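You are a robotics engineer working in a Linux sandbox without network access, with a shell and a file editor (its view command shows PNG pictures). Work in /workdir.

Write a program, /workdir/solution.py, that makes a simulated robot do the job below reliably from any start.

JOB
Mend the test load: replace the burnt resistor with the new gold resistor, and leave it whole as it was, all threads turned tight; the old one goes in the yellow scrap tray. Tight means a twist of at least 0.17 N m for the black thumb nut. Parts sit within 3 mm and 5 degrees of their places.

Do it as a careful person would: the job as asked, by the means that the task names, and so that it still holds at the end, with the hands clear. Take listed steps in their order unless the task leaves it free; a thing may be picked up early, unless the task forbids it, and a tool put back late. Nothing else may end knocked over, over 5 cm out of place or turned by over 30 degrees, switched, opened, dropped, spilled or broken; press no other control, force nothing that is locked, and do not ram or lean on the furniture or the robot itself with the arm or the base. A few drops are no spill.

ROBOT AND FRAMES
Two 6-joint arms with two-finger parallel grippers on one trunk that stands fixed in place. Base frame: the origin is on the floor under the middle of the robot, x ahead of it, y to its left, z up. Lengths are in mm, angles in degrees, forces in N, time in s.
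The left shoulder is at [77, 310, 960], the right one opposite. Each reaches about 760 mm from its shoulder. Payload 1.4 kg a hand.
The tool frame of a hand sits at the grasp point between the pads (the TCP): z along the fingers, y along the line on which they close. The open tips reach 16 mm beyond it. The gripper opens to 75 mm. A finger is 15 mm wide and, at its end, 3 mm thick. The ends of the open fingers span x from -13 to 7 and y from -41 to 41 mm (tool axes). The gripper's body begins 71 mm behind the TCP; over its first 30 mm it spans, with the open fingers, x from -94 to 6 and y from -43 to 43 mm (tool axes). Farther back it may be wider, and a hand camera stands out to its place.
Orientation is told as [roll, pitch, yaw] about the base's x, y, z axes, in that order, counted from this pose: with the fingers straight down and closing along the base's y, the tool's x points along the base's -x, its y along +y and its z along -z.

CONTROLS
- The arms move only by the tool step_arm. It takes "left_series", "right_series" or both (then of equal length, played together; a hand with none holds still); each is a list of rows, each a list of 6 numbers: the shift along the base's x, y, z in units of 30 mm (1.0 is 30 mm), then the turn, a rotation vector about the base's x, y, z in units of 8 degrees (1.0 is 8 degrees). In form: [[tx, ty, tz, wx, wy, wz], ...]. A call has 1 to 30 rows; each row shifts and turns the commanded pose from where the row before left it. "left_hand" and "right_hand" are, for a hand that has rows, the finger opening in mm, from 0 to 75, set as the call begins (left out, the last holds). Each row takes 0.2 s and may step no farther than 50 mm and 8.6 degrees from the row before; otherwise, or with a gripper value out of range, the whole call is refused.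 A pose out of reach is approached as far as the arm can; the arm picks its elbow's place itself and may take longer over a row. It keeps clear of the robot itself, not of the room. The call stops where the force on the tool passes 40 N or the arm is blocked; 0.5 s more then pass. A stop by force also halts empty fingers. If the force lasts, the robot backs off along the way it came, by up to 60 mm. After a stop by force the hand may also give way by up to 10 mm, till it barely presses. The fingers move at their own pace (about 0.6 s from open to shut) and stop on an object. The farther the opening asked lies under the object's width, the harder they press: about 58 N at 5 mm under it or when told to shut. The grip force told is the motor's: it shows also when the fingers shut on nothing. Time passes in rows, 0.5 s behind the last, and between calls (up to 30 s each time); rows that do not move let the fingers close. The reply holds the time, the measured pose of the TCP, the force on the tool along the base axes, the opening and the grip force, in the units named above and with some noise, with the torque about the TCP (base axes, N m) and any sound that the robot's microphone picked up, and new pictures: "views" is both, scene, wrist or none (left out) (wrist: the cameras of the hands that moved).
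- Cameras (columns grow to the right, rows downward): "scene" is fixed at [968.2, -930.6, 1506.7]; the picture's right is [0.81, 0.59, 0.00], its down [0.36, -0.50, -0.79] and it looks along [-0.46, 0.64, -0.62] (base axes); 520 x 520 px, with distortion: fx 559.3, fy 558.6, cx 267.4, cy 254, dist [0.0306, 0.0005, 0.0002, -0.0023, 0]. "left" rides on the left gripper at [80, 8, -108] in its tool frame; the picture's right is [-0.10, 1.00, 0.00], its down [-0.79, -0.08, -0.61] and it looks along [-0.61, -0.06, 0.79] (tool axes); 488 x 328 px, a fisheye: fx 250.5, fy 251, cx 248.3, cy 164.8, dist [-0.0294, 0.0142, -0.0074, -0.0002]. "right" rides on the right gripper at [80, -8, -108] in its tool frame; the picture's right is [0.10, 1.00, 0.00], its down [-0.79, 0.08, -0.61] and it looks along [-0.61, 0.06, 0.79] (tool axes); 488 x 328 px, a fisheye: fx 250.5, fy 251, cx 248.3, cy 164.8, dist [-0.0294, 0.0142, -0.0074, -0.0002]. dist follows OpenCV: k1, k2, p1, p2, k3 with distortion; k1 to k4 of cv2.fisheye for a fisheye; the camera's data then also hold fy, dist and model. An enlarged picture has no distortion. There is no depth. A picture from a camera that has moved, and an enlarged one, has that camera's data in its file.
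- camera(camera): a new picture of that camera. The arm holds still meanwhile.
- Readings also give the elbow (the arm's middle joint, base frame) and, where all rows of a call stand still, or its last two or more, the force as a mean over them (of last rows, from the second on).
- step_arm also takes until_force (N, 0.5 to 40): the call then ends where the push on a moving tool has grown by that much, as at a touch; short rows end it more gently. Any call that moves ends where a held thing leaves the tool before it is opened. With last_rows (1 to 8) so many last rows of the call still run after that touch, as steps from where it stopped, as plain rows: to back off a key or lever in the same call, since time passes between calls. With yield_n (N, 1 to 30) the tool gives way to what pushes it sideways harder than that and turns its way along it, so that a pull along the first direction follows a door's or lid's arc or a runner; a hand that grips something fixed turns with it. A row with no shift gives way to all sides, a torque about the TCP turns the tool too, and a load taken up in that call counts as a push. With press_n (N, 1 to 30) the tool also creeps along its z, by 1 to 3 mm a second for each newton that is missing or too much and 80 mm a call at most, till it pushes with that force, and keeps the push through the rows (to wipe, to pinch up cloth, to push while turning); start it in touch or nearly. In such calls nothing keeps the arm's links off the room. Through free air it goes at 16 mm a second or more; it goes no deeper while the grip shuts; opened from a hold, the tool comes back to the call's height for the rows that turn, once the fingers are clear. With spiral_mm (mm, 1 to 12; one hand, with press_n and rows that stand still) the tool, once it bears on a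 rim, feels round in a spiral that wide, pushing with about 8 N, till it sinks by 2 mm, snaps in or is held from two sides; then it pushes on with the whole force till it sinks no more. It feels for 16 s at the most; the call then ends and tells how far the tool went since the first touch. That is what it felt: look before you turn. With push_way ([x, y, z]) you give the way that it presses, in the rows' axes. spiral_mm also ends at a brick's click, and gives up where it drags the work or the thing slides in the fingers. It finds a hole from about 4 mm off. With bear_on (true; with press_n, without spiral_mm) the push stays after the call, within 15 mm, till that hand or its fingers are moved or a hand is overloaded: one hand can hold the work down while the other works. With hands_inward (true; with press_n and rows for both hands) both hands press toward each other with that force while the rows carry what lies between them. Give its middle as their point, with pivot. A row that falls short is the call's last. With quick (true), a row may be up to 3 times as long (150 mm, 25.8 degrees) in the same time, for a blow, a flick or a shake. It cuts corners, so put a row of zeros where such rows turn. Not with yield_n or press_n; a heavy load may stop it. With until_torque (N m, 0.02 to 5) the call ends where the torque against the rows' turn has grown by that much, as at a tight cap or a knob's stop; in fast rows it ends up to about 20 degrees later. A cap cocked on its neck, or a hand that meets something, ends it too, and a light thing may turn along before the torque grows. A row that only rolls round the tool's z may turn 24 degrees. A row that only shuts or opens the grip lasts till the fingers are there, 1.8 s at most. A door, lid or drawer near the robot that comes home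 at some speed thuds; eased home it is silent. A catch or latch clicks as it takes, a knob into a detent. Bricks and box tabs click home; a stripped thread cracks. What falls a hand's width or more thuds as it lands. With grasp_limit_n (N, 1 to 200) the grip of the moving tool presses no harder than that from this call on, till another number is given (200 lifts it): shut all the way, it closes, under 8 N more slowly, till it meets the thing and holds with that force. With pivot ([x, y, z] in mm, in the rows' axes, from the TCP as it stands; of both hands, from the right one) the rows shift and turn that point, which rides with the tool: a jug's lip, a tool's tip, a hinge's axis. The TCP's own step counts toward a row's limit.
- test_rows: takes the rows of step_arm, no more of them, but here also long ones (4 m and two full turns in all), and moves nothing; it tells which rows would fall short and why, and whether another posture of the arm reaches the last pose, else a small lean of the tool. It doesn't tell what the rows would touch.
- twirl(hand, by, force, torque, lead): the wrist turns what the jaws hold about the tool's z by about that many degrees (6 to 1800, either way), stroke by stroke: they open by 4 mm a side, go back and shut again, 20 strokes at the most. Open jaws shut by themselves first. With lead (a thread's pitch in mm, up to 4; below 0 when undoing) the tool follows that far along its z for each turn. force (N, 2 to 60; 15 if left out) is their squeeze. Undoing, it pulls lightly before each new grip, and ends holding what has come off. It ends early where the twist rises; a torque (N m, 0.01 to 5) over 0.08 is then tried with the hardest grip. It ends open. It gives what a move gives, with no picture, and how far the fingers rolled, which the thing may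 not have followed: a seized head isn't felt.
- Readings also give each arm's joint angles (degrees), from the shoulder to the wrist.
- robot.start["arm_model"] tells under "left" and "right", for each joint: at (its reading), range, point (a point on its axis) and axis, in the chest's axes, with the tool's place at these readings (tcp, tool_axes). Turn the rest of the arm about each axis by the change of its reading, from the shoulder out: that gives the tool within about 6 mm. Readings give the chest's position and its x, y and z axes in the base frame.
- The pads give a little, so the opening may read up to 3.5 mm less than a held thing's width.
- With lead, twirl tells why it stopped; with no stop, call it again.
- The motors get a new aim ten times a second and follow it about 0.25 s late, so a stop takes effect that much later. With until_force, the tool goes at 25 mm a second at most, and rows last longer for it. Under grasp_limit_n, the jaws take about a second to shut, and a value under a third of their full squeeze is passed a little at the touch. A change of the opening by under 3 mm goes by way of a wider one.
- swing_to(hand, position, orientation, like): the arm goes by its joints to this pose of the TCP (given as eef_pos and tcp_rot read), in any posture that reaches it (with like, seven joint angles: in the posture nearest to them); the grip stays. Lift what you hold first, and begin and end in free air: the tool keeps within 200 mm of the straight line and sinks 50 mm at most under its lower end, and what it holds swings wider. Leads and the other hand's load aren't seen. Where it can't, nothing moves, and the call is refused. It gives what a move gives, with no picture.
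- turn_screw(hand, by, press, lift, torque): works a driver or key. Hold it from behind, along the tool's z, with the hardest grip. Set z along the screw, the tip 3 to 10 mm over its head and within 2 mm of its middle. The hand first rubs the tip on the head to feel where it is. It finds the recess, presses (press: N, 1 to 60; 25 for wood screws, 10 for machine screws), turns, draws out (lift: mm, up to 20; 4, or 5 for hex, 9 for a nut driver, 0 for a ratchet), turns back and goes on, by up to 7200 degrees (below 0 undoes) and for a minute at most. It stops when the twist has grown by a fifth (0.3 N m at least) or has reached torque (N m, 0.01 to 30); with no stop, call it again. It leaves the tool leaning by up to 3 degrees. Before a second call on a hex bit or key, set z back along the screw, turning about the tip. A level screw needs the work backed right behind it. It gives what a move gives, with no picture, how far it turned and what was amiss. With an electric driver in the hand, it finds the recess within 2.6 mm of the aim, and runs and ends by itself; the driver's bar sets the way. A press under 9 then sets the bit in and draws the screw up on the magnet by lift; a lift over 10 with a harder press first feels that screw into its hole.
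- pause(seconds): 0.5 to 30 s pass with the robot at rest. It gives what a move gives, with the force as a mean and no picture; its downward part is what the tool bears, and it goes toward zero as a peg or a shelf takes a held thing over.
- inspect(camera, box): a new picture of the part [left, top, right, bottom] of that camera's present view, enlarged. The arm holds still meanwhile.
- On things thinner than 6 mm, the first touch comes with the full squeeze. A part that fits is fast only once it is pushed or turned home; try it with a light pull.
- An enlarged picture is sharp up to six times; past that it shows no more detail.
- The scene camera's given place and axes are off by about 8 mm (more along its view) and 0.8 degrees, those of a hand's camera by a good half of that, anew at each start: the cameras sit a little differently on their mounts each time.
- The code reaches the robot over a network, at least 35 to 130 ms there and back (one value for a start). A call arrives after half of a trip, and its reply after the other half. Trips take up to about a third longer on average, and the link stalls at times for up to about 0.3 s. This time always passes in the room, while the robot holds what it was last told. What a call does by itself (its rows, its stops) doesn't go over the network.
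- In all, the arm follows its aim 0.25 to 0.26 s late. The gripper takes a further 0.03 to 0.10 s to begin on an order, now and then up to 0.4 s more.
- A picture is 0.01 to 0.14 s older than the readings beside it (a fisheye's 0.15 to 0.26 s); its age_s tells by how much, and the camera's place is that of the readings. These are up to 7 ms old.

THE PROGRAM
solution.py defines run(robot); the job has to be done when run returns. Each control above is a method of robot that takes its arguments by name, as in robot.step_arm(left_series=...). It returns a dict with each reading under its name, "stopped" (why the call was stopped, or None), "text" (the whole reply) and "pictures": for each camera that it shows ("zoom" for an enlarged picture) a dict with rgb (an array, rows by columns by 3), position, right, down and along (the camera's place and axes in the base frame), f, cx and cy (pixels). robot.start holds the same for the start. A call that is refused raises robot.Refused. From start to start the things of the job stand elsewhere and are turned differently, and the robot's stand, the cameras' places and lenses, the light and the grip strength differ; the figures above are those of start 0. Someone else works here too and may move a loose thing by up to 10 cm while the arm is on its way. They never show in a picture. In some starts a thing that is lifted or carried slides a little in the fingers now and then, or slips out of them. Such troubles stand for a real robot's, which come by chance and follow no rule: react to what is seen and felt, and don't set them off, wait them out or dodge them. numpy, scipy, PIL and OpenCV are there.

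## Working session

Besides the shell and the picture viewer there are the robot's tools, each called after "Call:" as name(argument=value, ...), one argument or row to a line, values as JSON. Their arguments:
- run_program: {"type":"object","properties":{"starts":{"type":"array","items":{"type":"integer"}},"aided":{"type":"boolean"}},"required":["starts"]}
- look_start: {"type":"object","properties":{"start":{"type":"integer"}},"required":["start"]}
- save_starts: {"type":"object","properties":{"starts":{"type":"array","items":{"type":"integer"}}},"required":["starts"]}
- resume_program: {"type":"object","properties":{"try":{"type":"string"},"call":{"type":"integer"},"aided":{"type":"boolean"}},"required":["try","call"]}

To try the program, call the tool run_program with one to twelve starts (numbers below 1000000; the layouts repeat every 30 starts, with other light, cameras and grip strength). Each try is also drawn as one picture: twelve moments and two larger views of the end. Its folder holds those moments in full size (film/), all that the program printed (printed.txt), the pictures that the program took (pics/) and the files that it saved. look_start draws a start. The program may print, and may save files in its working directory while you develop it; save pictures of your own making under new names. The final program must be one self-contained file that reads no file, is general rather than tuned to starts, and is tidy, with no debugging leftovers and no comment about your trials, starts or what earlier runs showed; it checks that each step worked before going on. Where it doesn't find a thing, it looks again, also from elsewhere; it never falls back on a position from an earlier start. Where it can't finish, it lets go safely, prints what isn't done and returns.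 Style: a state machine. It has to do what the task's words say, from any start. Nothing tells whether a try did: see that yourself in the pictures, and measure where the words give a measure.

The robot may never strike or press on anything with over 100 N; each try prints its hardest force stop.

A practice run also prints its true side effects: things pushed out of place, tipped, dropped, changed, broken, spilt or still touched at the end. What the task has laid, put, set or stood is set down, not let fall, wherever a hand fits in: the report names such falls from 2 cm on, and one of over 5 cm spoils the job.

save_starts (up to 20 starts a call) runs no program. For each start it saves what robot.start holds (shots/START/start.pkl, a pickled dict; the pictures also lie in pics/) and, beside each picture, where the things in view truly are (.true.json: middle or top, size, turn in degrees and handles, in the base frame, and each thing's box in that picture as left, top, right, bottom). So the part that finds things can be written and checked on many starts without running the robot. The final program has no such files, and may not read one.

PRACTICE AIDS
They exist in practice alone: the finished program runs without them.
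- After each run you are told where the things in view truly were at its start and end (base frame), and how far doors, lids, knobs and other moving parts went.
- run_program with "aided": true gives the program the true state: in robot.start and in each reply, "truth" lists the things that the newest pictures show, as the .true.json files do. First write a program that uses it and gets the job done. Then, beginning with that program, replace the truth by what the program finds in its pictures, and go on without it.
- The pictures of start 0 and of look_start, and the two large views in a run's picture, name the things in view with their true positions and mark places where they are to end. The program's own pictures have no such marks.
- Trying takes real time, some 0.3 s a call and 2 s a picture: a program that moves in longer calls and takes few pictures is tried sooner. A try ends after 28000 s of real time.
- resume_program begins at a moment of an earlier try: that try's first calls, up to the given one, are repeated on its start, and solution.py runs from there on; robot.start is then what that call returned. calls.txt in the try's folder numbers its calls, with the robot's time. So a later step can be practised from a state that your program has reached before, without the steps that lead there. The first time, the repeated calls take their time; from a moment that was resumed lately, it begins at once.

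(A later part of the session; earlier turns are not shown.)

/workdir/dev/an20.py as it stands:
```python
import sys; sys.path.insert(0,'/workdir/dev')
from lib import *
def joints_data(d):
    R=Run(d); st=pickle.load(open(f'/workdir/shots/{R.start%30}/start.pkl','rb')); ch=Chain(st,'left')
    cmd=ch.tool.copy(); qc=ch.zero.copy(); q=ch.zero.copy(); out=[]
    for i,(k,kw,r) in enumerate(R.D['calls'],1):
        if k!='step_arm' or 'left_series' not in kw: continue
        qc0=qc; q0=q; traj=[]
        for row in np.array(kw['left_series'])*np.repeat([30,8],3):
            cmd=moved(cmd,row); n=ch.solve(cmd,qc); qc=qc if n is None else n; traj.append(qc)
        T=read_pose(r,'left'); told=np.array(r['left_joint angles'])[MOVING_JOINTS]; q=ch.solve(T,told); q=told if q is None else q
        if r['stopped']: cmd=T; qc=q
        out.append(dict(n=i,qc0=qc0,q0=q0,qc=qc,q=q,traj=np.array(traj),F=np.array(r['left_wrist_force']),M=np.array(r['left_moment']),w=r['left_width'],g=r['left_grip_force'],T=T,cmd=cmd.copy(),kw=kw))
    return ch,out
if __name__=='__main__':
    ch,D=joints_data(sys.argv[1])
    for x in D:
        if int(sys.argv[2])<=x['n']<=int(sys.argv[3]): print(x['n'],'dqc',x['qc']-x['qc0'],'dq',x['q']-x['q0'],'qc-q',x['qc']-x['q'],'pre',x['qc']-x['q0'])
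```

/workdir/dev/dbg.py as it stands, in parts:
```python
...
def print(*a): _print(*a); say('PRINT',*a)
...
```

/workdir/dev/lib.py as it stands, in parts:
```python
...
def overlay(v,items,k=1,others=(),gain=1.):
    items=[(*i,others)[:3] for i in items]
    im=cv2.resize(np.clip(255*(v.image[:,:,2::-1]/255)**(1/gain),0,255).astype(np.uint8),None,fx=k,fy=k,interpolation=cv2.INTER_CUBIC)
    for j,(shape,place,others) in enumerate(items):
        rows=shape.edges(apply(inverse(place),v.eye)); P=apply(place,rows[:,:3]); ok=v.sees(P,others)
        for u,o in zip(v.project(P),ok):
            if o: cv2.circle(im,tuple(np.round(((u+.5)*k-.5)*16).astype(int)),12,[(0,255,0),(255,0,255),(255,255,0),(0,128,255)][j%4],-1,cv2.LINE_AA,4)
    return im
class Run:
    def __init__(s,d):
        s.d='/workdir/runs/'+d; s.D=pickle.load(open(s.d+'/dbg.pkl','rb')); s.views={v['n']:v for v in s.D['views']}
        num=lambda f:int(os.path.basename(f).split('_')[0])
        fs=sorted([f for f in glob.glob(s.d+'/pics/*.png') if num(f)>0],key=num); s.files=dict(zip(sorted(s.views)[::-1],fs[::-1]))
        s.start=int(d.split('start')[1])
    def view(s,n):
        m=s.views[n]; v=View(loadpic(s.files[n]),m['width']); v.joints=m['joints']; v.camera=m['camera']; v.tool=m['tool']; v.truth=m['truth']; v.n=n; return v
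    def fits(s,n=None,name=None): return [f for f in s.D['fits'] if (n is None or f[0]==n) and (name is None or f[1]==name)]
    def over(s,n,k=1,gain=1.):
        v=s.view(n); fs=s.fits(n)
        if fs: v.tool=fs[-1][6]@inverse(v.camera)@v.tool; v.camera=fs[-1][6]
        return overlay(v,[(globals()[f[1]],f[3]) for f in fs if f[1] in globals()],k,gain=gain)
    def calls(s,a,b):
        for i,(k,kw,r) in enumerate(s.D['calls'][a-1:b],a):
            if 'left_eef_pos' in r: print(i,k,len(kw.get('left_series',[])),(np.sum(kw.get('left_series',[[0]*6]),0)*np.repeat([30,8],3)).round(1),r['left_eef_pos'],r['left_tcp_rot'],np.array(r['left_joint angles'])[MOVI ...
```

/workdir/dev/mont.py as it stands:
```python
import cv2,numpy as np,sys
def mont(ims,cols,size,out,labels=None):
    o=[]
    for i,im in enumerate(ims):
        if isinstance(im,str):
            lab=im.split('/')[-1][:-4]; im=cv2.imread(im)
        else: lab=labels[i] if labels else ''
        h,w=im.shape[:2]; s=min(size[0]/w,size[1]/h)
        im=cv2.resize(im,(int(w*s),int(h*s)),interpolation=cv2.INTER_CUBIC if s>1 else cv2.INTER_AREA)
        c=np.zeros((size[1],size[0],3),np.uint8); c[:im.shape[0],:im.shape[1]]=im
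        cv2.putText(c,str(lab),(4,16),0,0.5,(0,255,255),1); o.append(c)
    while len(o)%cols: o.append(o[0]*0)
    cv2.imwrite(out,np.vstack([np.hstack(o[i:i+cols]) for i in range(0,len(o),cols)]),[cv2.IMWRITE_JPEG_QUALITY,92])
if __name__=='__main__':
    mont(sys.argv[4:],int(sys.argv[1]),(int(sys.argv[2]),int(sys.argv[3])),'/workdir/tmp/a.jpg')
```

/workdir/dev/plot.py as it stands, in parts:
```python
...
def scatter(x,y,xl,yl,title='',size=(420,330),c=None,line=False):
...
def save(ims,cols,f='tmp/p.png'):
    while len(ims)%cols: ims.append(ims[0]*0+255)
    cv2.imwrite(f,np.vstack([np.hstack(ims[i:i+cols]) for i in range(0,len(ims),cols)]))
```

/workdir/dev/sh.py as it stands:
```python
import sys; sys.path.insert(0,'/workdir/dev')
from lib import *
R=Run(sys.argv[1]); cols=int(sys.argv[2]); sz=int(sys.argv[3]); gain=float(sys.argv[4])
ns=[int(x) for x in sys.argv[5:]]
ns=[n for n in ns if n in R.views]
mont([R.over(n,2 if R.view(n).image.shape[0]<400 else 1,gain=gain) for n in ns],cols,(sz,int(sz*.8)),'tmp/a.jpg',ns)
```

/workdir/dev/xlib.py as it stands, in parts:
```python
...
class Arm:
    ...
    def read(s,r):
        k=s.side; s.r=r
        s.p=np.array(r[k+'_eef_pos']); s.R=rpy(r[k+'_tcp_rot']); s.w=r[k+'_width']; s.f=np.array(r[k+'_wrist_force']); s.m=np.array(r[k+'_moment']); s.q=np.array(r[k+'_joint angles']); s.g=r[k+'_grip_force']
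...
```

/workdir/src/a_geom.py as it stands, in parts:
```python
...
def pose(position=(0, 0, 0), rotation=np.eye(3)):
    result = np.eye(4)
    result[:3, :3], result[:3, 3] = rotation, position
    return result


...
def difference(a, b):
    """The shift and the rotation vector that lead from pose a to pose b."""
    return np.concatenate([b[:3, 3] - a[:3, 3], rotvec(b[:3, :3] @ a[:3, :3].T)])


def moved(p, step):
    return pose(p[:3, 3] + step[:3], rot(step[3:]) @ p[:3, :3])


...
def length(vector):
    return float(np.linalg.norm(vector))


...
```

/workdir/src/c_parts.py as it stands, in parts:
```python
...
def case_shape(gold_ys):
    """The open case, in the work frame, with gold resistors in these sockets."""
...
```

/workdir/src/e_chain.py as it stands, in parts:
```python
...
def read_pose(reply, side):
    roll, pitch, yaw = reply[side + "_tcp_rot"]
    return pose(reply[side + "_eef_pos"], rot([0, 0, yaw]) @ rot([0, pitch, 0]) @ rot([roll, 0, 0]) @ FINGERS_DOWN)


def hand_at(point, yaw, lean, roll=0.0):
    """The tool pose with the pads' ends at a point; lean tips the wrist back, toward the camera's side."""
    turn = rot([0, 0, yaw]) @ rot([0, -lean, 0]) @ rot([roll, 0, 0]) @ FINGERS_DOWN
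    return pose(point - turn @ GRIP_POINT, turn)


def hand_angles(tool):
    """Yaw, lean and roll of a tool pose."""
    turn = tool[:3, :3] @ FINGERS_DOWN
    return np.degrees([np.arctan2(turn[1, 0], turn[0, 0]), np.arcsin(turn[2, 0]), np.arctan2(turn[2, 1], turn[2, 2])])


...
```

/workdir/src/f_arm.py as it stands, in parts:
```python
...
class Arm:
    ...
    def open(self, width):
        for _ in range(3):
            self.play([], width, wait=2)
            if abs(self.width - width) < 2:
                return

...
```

```bash
cd /workdir && cat > dev/an22.py <<'E'
from an20 import *
def rec(R,f):
    st=pickle.load(open(f'/workdir/shots/{R.start%30}/start.pkl','rb')); p=np.array(st['left_eef_pos'],float); out=[]
    for i,(k,kw,r) in enumerate(R.D['calls'],1):
        if k!='step_arm' or 'left_series' not in kw: continue
        p=f(p,np.array(kw['left_series'])[:,:3]*30,kw)
        T=np.array(r['left_eef_pos'])
        if r['stopped']: p=T
        if length(r['left_wrist_force'])<5: out.append(p-T)
    return np.array(out)
H={'exact':lambda p,r,k:p+r.sum(0),'row.1':lambda p,r,k:p+r.round(1).sum(0),'call.1':lambda p,r,k:(p+r.sum(0)).round(1),'call1':lambda p,r,k:(p+r.sum(0)).round(0),
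 'row3':lambda p,r,k:p+(r/30).round(3).sum(0)*30,'row2':lambda p,r,k:p+(r/30).round(2).sum(0)*30,'row4':lambda p,r,k:p+(r/30).round(4).sum(0)*30,
 'f16':lambda p,r,k:p+(r/30).astype(np.float16).astype(float).sum(0)*30,
 'small':lambda p,r,k:p+r[np.linalg.norm(r,axis=1)>.1].sum(0),'small.3':lambda p,r,k:p+r[np.linalg.norm(r,axis=1)>.3].sum(0),}
Rs=[Run(d) for d in ['012_start14','012_start10','012_start2','012_start6']]
for n,f in H.items(): print(n,*[np.sqrt((rec(R,f)**2).mean(0)).round(1) for R in Rs])
E
python dev/an22.py
```

```text
exact [0.9 0.9 1.1] [3.3 1.4 1.3] [2.4 1.6 3.7] [1.  1.4 1.5]
row.1 [0.8 0.6 1.1] [1.  1.8 1.2] [0.9 1.2 2.7] [1.  0.7 1.4]
call.1 [1.  0.8 1.1] [3.6 1.8 1.3] [2.6 1.4 3.5] [0.9 1.6 1.5]
call1 [4.5 5.9 6.5] [4.8 3.1 2.5] [5.7 4.5 5.2] [5.3 2.3 8.8]
row3 [0.9 0.9 1.1] [3.1 1.7 1.3] [2.2 1.3 3.7] [0.9 1.3 1.7]
row2 [2.3 6.2 2.4] [5.6 3.2 6.8] [4.2 5.2 3.9] [1.3 5.  4.8]
row4 [0.9 0.9 1.1] [3.3 1.4 1.3] [2.4 1.6 3.6] [1.  1.4 1.5]
f16 [0.9 0.9 1.1] [3.3 1.4 1.3] [2.4 1.6 3.7] [1.  1.4 1.5]
small [0.9 0.9 1.1] [3.3 1.4 1.3] [2.4 1.6 3.7] [1.  1.4 1.5]
small.3 [0.9 0.7 1.1] [3.3 1.9 1.3] [2.4 1.6 3.7] [2.5 2.1 1.6]
```

```bash
cd /workdir && cat > dev/an22.py <<'E'
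from an20 import *
from plot import *
def rpy_round(T,d):
    y,l,r=np.round(hand_angles(T),d); return pose(T[:3,3].round(1),hand_at(np.zeros(3),y,l,r)[:3,:3])
def rec(R,f):
    st=pickle.load(open(f'/workdir/shots/{R.start%30}/start.pkl','rb')); cmd=read_pose(st,'left'); out=[]
    for i,(k,kw,r) in enumerate(R.D['calls'],1):
        if k!='step_arm' or 'left_series' not in kw: continue
        for row in np.array(kw['left_series'])*np.repeat([30,8],3): cmd=f(cmd,row)
        T=read_pose(r,'left')
        if r['stopped']: cmd=T
        if length(r['left_wrist_force'])<5: out.append(np.r_[difference(T,cmd),i])
    return np.array(out)
H={'pos':lambda c,r:moved(c,np.r_[r[:3].round(1),r[3:]]),'rv.1':lambda c,r:moved(c,r.round(1)),'rv.01':lambda c,r:moved(c,np.r_[r[:3].round(1),r[3:].round(2)]),
'rpy.1':lambda c,r:rpy_round(moved(c,r),1),'rpy.01':lambda c,r:rpy_round(moved(c,r),2)}
Rs=[Run(d) for d in ['012_start14','012_start10','012_start2','012_start6']]
for n,f in H.items(): print(n,*[np.sqrt((rec(R,f)[:,:6]**2).mean(0)).round(2) for R in Rs])
ims=[]
for R in Rs[1:]:
    o=rec(R,H['pos'])
    for j in (0,1,2,5): ims.append(scatter(o[:,6],o[:,j],(0,o[-1,6]),(-8,8) if j<3 else (-1.5,1.5),f'{R.start} {j}',size=(380,250)))
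save(ims,4)
E
python dev/an22.py
```

```text
pos [0.78 0.61 1.09 0.22 0.24 0.25] [1.04 1.85 1.24 0.28 0.22 0.35] [0.9  1.23 2.69 0.34 0.37 0.24] [0.97 0.73 1.39 0.24 0.23 0.27]
rv.1 [0.78 0.61 1.09 1.52 2.68 3.79] [1.04 1.85 1.24 1.48 0.94 1.35] [0.9  1.23 2.69 1.26 1.19 1.38] [0.97 0.73 1.39 0.56 0.45 2.08]
rv.01 [0.78 0.61 1.09 0.2  0.23 0.26] [1.04 1.85 1.24 0.25 0.25 0.34] [0.9  1.23 2.69 0.33 0.36 0.23] [0.97 0.73 1.39 0.23 0.25 0.23]
rpy.1 [0.78 0.61 1.09 0.71 0.53 0.63] [1.04 1.85 1.24 0.8  0.78 5.57] [0.9  1.23 2.69 1.06 1.38 1.58] [0.97 0.73 1.39 2.17 1.11 1.06]
rpy.01 [0.78 0.61 1.09 0.37 0.3  0.43] [1.04 1.85 1.24 0.24 0.23 0.32] [0.9  1.23 2.69 0.39 0.41 0.29] [0.97 0.73 1.39 0.23 0.23 0.26]
```

View /workdir/tmp/p.png

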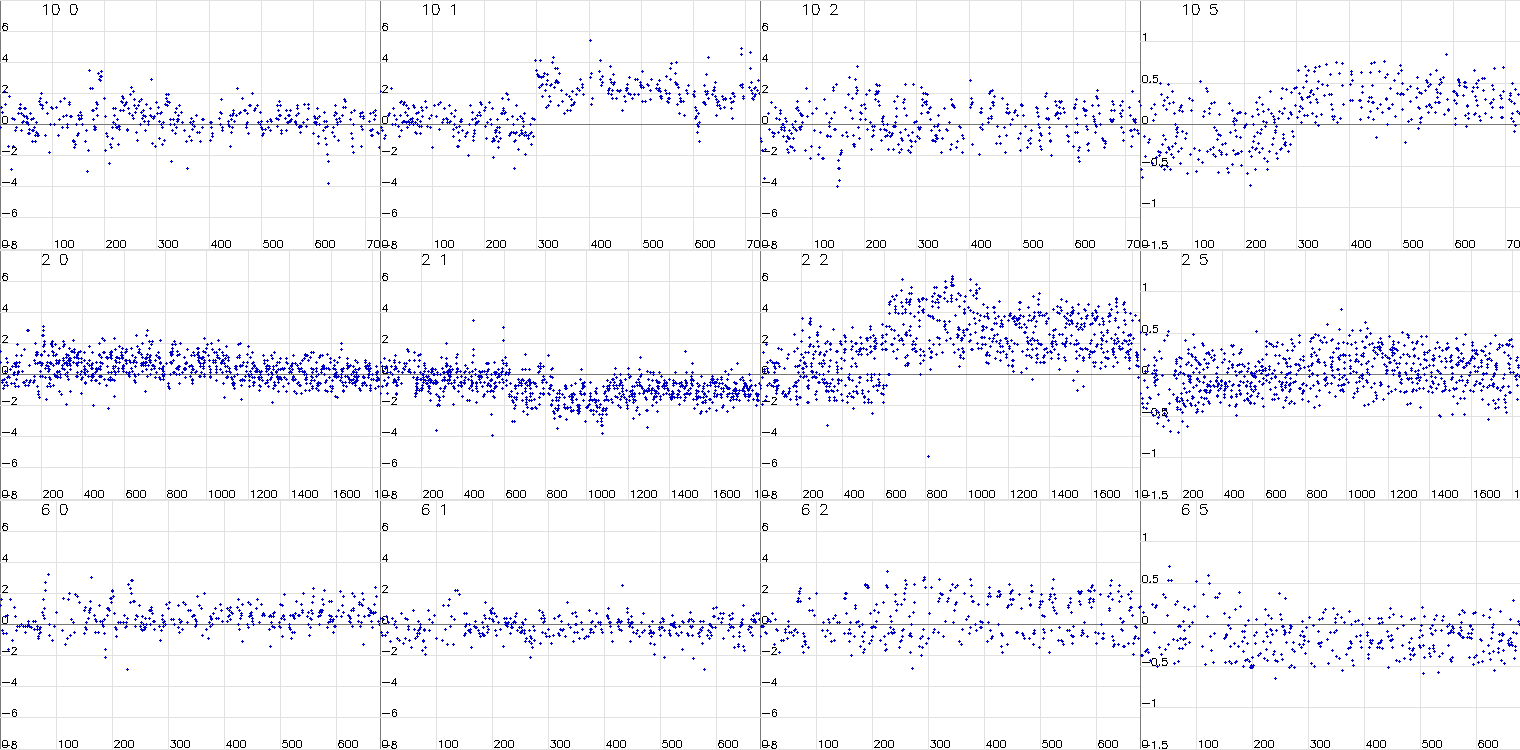

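```bash
cd /workdir
L=runs/012_start2/log.txt; awk -F'[][ ]' '$2>=1082 && $2<=1112' $L | cut -c1-190; echo ...;  awk -F'[][ ]' '$2>=1145 && $2<=1180' $L | cut -c1-190
```

```text
[1082 1210.8]    let_go.go at [ 4.5  3.1 99. ] [ 1. 23. -0.] err [ 2.7  0.7  2.4 -0.3 -0.3  0.3] F [ 0.1 -0.6 -2.7] M [ 0.01 -0.06  0.04] w 71.8 0.0
[1082 1210.8] STATE begin | fit the cover tries 2.25
[1082 1210.8] STATE put_in | fit the cover tries 2.5
[1083 1213.4]    travel.go at [-41.   36.  143.4] [-41.   8.  -0.] err [-0.6 -1.8  0.5 -0.2 -0.   0. ] F [-1.7  2.5 -1.1] M [ 0.01 -0.05  0.04] w 71.8 0.0
[1084 1213.4]   fit case12 [-0.31 -3.56  0.36] [-0.38  0.05 -0.28] d [-0.31 -3.56  0.36] sup 0.84 117
[1085 1213.4]   fit COVER [-0.38  2.62 51.88] [0.12 0.18 0.04] d [-1.8   0.56 -0.99] sup 0.99 398
[1085 1213.4] STATE finish | fit the cover tries 2.5
[1085 1213.4] TRUTH [('black hea', [413.0, -1.0, 844.0], -90.0, 0), ('red vente', [412.0, -2.0, 864.0], -90.0, 0), ('gold resi', [413.0, 40.0, 826.0], -90.0, 0), ('gold resi', [413.0, -2.0, 
[1085 1213.4] STATE begin | fit the left thumb nut tries 0
[1085 1213.4] STATE put_in | fit the left thumb nut tries 0.25
[1086 1215.5]    travel.go at [-114.9   40.    99.1] [-48.   8.  -0.] err [-1.8 -1.  -1.2 -0.3 -0.  -0.1] F [ 2.7 -2.9  0.6] M [0.05 0.   0.  ] w 71.8 0.1
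[1087 1215.5]   fit NUT [-76.02   6.45   9.83] [  0.05   0.17 -51.76] d [ 0.13  6.27 -0.43] sup 0.77 72
[1087 1215.5] STATE approach | fit the left thumb nut tries 0.25
[1088 1218.1]    travel.go at [-75.7   7.1  70.4] [-22.  22.   0.] err [ 0.3  0.6 -0.6  0.3  0.1 -0.1] F [ 1.4 -1.5  0.8] M [ 0.06  0.04 -0.03] w 44.5 0.2
[1089 1218.1]   fit NUT [-74.6    4.34   7.88] [  0.88  -0.41 -53.97] d [ 1.41 -2.1  -1.95] sup 0.71 70
[1090 1220.0]    approach.go at [-75.3   4.8  36.4] [-22.  22.   0.] err [-0.6  0.5 -0.   0.2  0.4  0.1] F [-1.9  1.   1.9] M [ 0.04  0.06 -0.03] w 44.5 0.1
[1091 1220.0]   fit NUT [-72.26   4.07   5.69] [  0.12  -0.47 -52.32] d [ 2.43 -0.19 -2.19] sup 0.72 69
[1091 1220.0] STATE grasp | fit the left thumb nut tries 0.25
[1092 1221.2]    grasp.go at [-69.    4.5  37.9] [-21.  23.  -0.] err [ 3.3  0.5  1.4 -0.3 -0.5  0.2] F [-1.5  1.2 -0.4] M [-0.02  0.04  0.01] w 44.5 0.0
[1093 1222.2]    grasp.feel at [-74.7   3.7  30.5] [-22.  22.  -0.] err [-2.3 -0.4 -0.3 -0.   0.3 -0.3] F [ 0.2 -0.1  1.5] M [ 0.05 -0.01 -0.02] w 44.5 0.1
[1094 1223.2]    grasp.feel at [-72.7   5.5  24.1] [-22.  22.   0.] err [-0.4  1.4  0.2  0.1  0.   0.2] F [-0.3 -0.4  3.4] M [ 0.1  -0.06 -0.02] w 44.5 0.0
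[1095 1224.2]    grasp.feel at [-76.3   5.1  16.4] [-22.  21.   0.] err [-3.8  1.  -0.3  0.4  0.6 -0.3] F [-3.6  1.1  4.9] M [ 0.08 -0.21  0.12] w 44.5 0.2
[1096 1226.8]    shut at [-74.9   3.3  16.4] [-22.  22.   0.] err  F [-2.7  2.7  1.9] M [-0.03 -0.02  0.01] w 24.0 33.2
[1096 1226.8] STATE lift | fit the left thumb nut tries 0.25
[1097 1227.9]    lift.feel at [-74.8   2.8  21. ] [-22.  22.   0.] err [ 0.1 -0.5  0.6  0.   0.   0. ] F [ 0.1 -0.8 -2. ] M [-0.01 -0.03  0.04] w 24.0 33.5
[1098 1228.9]    lift.feel at [-74.5   3.3  25.4] [-22.  22.  -0.] err [ 0.3  0.   1.  -0.1 -0.1  0.1] F [ 0.1 -0.8 -1.6] M [-0.05 -0.02  0.02] w 24.0 33.1
[1099 1230.1]    lift.go at [-74.2   2.9  38.6] [-22.  22.  -0.] err [ 0.3 -0.4  1.2 -0.  -0.  -0. ] F [ 0.3 -1.  -2.1] M [-0.02 -0.03 -0.03] w 24.0 32.9
[1099 1230.1] STATE carry | fit the left thumb nut tries 0.25
[1100 1230.1]   fit NUT [-70.42   0.93  27.77] [ -0.18   0.61 -51.68] d [ 1.22 -2.77 -0.13] sup 0.67 44
[1100 1230.1] STATE start_thread | fit the left thumb nut tries 0.25
[1101 1234.4]    travel.go at [ -0.7  73.7 108.6] [57. 22. -0.] err [-0.7  1.7  0.4 -0.  -0.1  0. ] F [-3.1  2.8 -0.2] M [-0.02 -0.01 -0.04] w 24.0 32.7
[1102 1234.4]   fit COVER [ 3.02  4.82 51.89] [ 0.25 -0.01  0.44] d [ 3.02  4.82 -0.11] sup 0.97 394
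[1103 1235.7]    measure.go at [-0.  72.4 81.8] [57. 22.  0.] err [ 0.   0.3 -1.3  0.3  0.   0. ] F [-2.   0.9  0.1] M [-0.02  0.   -0.05] w 24.0 34.0
[1104 1235.7]   fit COVER [ 0.29  0.12 51.57] [ 0.06 -0.13  0.02] d [ 0.29  0.12 -0.43] sup 0.92 339
[1105 1239.6]    measure.go at [-1.1 70.9 82.2] [-33.  22.  -0.] err [-1.  -1.1 -0.9 -0.2  0.3  0.1] F [ 0.1 -0.7 -1.2] M [0.06 0.   0.  ] w 24.0 33.1
[1106 1239.6]   fit COVER [ 1.2  -1.23 53.03] [-0.42  0.05 -0.19] d [ 1.2  -1.23  1.03] sup 0.94 290
[1107 1243.5]    measure.go at [-0.2 70.8 84.9] [-124.   22.    1.] err [-0.3 -1.1  1.8 -0.4 -0.4 -0.2] F [-4.   1.9  0.2] M [ 0.01 -0.02  0.03] w 24.0 33.2
[1108 1243.5]   fit COVER [-1.74 -0.62 51.03] [0.14 0.11 0.1 ] d [-1.74 -0.62 -0.97] sup 0.87 261
[1109 1250.2]    measure.go at [ 0.9 73.5 82.7] [57. 22. -0.] err [ 0.3 -0.2 -0.8 -0.1 -0.2 -0. ] F [-3.5  3.2 -0.5] M [-0.01  0.   -0.03] w 24.0 33.5
[1110 1250.2]   fit COVER [-0.57  0.69 52.4 ] [ 0.22  0.06 -0.07] d [-0.57  0.69  0.4 ] sup 0.92 338
[1111 1250.2]   fit NUT [ 6.41 79.58 69.18] [-2.6   2.98 27.03] d [ 2.54  3.46 -2.23] sup 0.64 42
[1112 1251.8]    align.go at [-7.1 64.8 77.6] [56. 26. -0.] err [-1.5 -0.3 -1.8  0.2  0.4 -0.1] F [-3.8  4.6 -1. ] M [-0.03  0.02 -0.03] w 24.0 33.2
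...
[1145 1276.8]   fit COVER [-1.29 -0.42 51.27] [0.01 0.24 0.16] d [-1.29 -0.42 -0.73] sup 0.85 255
[1146 1283.5]    measure.go at [-1.  71.7 85. ] [56. 26.  0.] err [-1.  -1.3  0.9  0.1 -0.  -0.1] F [-2.6  3.7 -1.6] M [ 0.01 -0.02 -0.03] w 24.0 32.6
[1147 1283.5]   fit COVER [-1.04  0.34 52.26] [ 0.26 -0.16 -0.12] d [-1.04  0.34  0.26] sup 0.92 321
[1148 1283.5]   fit NUT [ 5.77 78.96 71.92] [ 0.21  0.33 26.8 ] d [ 0.34  0.36 -0.19] sup 0.49 38
[1149 1285.2]    align.go at [-5.7 64.7 78.9] [56. 26. -0.] err [-0.3 -0.6 -0.5  0.2  0.2 -0.2] F [ 2.1 -1.9  0.6] M [ 0.    0.05 -0.02] w 24.0 33.1
[1150 1285.2]   fit COVER [-0.49 -1.29 52.52] [-0.11 -0.01 -0.17] d [-0.49 -1.29  0.52] sup 0.97 330
[1151 1285.2]   fit NUT [-0.01 72.96 66.13] [ 0.02  0.26 26.79] d [ 0.04  0.22 -0.04] sup 0.6 40
[1152 1286.6]    align.go at [-6.1 65.9 77.9] [57. 26. -0.] err [-0.9  0.5 -1.2  0.   0.2 -0.1] F [ 3.7 -2.  -0.4] M [-0.02  0.1  -0.04] w 24.0 32.8
[1153 1286.6]   fit COVER [ 0.1   0.12 52.28] [ 0.03 -0.16  0.02] d [0.1  0.12 0.28] sup 0.92 321
[1154 1286.6]   fit NUT [-0.81 72.76 65.44] [-0.08  0.25 26.65] d [ 0.13  0.39 -0.02] sup 0.6 40
[1155 1288.1]    align.go at [-5.6 65.4 79.1] [57. 26. -0.] err [-0.3  0.  -0.  -0.2  0.1  0. ] F [ 1.4 -0.4 -0.9] M [-0.02  0.02 -0.05] w 24.0 32.8
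[1156 1288.1]   fit COVER [ 0.13  0.65 52.35] [ 0.01  0.05 -0.01] d [0.13 0.65 0.35] sup 0.93 326
[1157 1288.1]   fit NUT [-0.3 72.1 66.9] [-0.2   0.1  26.68] d [0.23 0.79 0.33] sup 0.54 39
[1158 1288.1]   fit COVER [-0.03 -0.09 51.96] [-0.   -0.02  0.  ] d [-0.03 -0.09 -0.04] sup 0.94 330
[1159 1290.0]    start_thread.feel at [-5.6 64.3 76.1] [57. 26. -1.] err [ 0.1 -0.5 -1.2 -0.2 -0.1 -0.1] F [ 1.3 -0.9 -0.2] M [ 0.    0.02 -0.02] w 24.0 33.3
[1160 1291.0]    start_thread.feel at [-4.4 65.8 76.8] [57. 26. -1.] err [ 1.3  0.9  1.  -0.1 -0.3  0.3] F [-0.5  0.5  0. ] M [-0.02  0.03 -0.01] w 24.0 33.4
[1161 1292.0]    start_thread.feel at [-5.6 63.6 74. ] [57. 26. -1.] err [ 0.1 -1.2 -0.4 -0.3 -0.1 -0.1] F [-0.7  0.9  1.8] M [0.01 0.02 0.02] w 24.0 33.2
[1162 1293.0]    start_thread.feel at [-4.9 66.7 73.2] [57. 26. -0.] err [ 0.8  1.8  0.4  0.3 -0.1  0.2] F [ 0.2 -0.2  1.3] M [ 0.01  0.02 -0.01] w 24.0 33.3
[1163 1294.1]    start_thread.feel at [-6.5 64.1 70.8] [56. 26. -0.] err [-0.8 -0.7 -0.6  0.1  0.2 -0.2] F [-2.6  3.3 -0.8] M [ 0.04  0.01 -0.01] w 24.0 33.2
[1164 1295.1]    start_thread.feel at [-4.9 65.2 70.1] [57. 26. -0.] err [ 0.8  0.4  0.2 -0.  -0.1  0.3] F [ 2.1 -2.9  2.1] M [0.01 0.09 0.  ] w 24.0 32.9
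[1165 1296.1]    start_thread.feel at [-5.6 64.5 69.4] [56. 26. -0.] err [ 0.1 -0.4  1.   0.1 -0.1 -0.1] F [ 0.3 -0.4  5.2] M [0.03 0.01 0.03] w 24.0 32.9
[1166 1297.1]    start_thread.feel at [-4.9 65.7 69.1] [57. 26. -1.] err [ 0.8  0.9  2.2 -0.1 -0.3  0.2] F [ 1.2 -2.7  7.3] M [0.1  0.05 0.  ] w 24.0 33.1
[1167 1302.3]    start_thread at [ 8.1 79.9 70. ] [-123.   26.   -1.] err [1.4 0.4 1.2 0.1 0.2 0.2] F [-5.7  2.5 -1.2] M [-0.01  0.01  0.07] w 24.0 34.1
[1168 1303.3]    start_thread.feel at [ 8.7 77.9 72. ] [-124.   26.   -0.] err [ 2.  -1.5  0.2 -0.1 -0.1 -0.1] F [ 0.7 -0.5 -0.7] M [ 0.03 -0.03  0.  ] w 24.0 33.2
[1169 1304.3]    start_thread.feel at [ 7.6 81.5 73.7] [-123.   26.   -1.] err [ 1.   2.  -0.   0.2  0.5  0.3] F [ 2.8 -1.3  0.4] M [ 0.07 -0.05 -0.04] w 24.0 33.1
[1170 1305.4]    start_thread.feel at [ 7.5 78.3 75.6] [-124.   26.   -0.] err [ 0.8 -1.2  0.1  0.2  0.1 -0.2] F [ 3.  -0.7  0.3] M [ 0.02 -0.04 -0.01] w 24.0 33.8
[1171 1306.4]    start_thread.feel at [ 8.9 79.2 77.9] [-123.   26.   -0.] err [ 2.2 -0.2  0.5 -0.3  0.1  0.3] F [-1.6  0.3 -1. ] M [-0.02 -0.05 -0.03] w 24.0 33.5
[1172 1312.8]    start_thread.go at [-5.5 62.9 82.5] [57. 26. -0.] err [ 0.2 -2.   1.6  0.1 -0.1  0. ] F [-0.4  1.9  0.7] M [ 0.01 -0.03 -0.01] w 24.0 33.6
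[1173 1312.8]   fit COVER [-0.52 -0.11 50.94] [ 0.03  0.13 -0.03] d [-0.52 -0.11 -1.06] sup 0.94 341
[1174 1312.8]   fit NUT [ 0.09 70.25 71.18] [-0.14 -0.13 26.72] d [-0.06  0.68 -0.15] sup 0.6 40
[1175 1314.3]    align.go at [-3.1 67.6 78. ] [57. 26. -0.] err [ 0.8  2.  -1.3 -0.  -0.1  0.4] F [ 2.9 -2.8  0.2] M [-0.01  0.03  0.02] w 24.0 33.0
[1176 1314.3]   fit COVER [ 1.26  1.8  51.04] [-0.01 -0.01  0.02] d [ 1.26  1.8  -0.96] sup 0.94 322
[1177 1314.3]   fit NUT [ 0.6  72.87 65.48] [-0.33 -0.09 27.08] d [-0.12  0.61 -1.19] sup 0.63 41
[1178 1315.7]    align.go at [-3.  64.5 81.2] [56. 27. -0.] err [ 0.7 -1.1  2.   0.1 -0.2 -0.4] F [-3.9  3.2 -0.6] M [-0.03 -0.04  0.04] w 24.0 33.3
[1179 1315.7]   fit COVER [-0.71 -0.88 52.85] [0.1  0.02 0.05] d [-0.71 -0.88  0.85] sup 0.93 324
[1180 1315.7]   fit NUT [ 3.1  72.62 67.91] [ 0.35 -0.2  26.61] d [ 0.25  0.81 -0.16] sup 0.48 38
```

```bash
cd /workdir && cat > /tmp/edit.py <<'E'
import re
s=open('dev/lib.py').read()
s=s.replace("return overlay(v,[(globals()[f[1]],f[3]) for f in fs if f[1] in globals()],k,gain=gain)","return overlay(v,[(shape_of(f[1]),f[3],[(shape_of(n),p) for n,p in f[8]] if len(f)>8 else ()) for f in fs if shape_of(f[1])],k,gain=gain)")
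s=s.replace("class Run:","def shape_of(n): return case_shape(() if n=='case10' else (-42,42)) if n.startswith('case') else globals().get(n)\nclass Run:")
open('dev/lib.py','w').write(s)
E
python /tmp/edit.py; python dev/sh.py 012_start2 3 520 1.5 1087 1089 1091 1100 1111 1110 1148 1157 1180; cat > dev/an24.py <<'E'
from lib import *
R=Run(sys.argv[1])
for n in map(int,sys.argv[2:]):
    v=R.views[n]; T=v['truth']; c=[t for t in T if t['name']=='test load case']; c=np.array(c[0]['centre'])*[1,1,0]+[0,0,800] if c else None
    print(n,'case',c,[(t['name'][-8:],t['centre'] if c is None else np.array(t['centre'])-c,t['yaw'],t['tilt']) for t in T if 'nut' in t['name']],[(f[1],f[3][:3,3]+[0,0,7.5]) for f in R.fits(n) if f[1]=='NUT'])
E
python dev/an24.py 012_start2 1087 1089 1091 1100 1111 1148 1151 1154 1157 1174 1177 1180
```

```text
1087 case [413.  -2. 800.] [('humb nut', array([-75.,   0.,  15.]), 19.0, 0), ('humb nut', array([-69.,  48.,  15.]), -10.0, 0)] [('NUT', array([-76.02,   6.45,  17.33]))]
1089 case [413.  -2. 800.] [('humb nut', array([-75.,   0.,  15.]), 19.0, 0), ('humb nut', array([-69.,  48.,  15.]), -10.0, 0)] [('NUT', array([-74.6 ,   4.34,  15.38]))]
1091 case [413.  -2. 800.] [('humb nut', array([-75.,   0.,  15.]), 19.0, 0), ('humb nut', array([-69.,  48.,  15.]), -10.0, 0)] [('NUT', array([-72.26,   4.07,  13.19]))]
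1100 case [413.  -2. 800.] [('humb nut', array([-75.,  -3.,  37.]), 18.0, 0), ('humb nut', array([-69.,  48.,  15.]), -10.0, 0)] [('NUT', array([-70.42,   0.93,  35.27]))]
1111 case [413.  -2. 800.] [('humb nut', array([ 3., 73., 81.]), 98.0, 0), ('humb nut', array([-69.,  48.,  15.]), -10.0, 0)] [('NUT', array([ 6.41, 79.58, 76.68]))]
1148 case [413.  -2. 800.] [('humb nut', array([ 2., 71., 83.]), 98.0, 4), ('humb nut', array([-69.,  48.,  15.]), -10.0, 0)] [('NUT', array([ 5.77, 78.96, 79.42]))]
1151 case [413.  -2. 800.] [('humb nut', array([-4., 65., 77.]), 97.0, 4), ('humb nut', array([-69.,  48.,  15.]), -10.0, 0)] [('NUT', array([-0.01, 72.96, 73.63]))]
1154 case [413.  -2. 800.] [('humb nut', array([-5., 65., 76.]), 97.0, 4), ('humb nut', array([-69.,  48.,  15.]), -10.0, 0)] [('NUT', array([-0.81, 72.76, 72.94]))]
1157 case [413.  -2. 800.] [('humb nut', array([-4., 65., 78.]), 97.0, 4), ('humb nut', array([-69.,  48.,  15.]), -10.0, 0)] [('NUT', array([-0.3, 72.1, 74.4]))]
1174 case [413.  -2. 800.] [('humb nut', array([-4., 63., 82.]), 97.0, 4), ('humb nut', array([-69.,  48.,  15.]), -10.0, 0)] [('NUT', array([ 0.09, 70.25, 78.68]))]
1177 case [413.  -2. 800.] [('humb nut', array([-4., 66., 75.]), 97.0, 4), ('humb nut', array([-69.,  48.,  15.]), -10.0, 0)] [('NUT', array([ 0.6 , 72.87, 72.98]))]
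1180 case [413.  -2. 800.] [('humb nut', array([-1., 65., 79.]), 97.0, 5), ('humb nut', array([-69.,  48.,  15.]), -10.0, 0)] [('NUT', array([ 3.1 , 72.62, 75.41]))]
```

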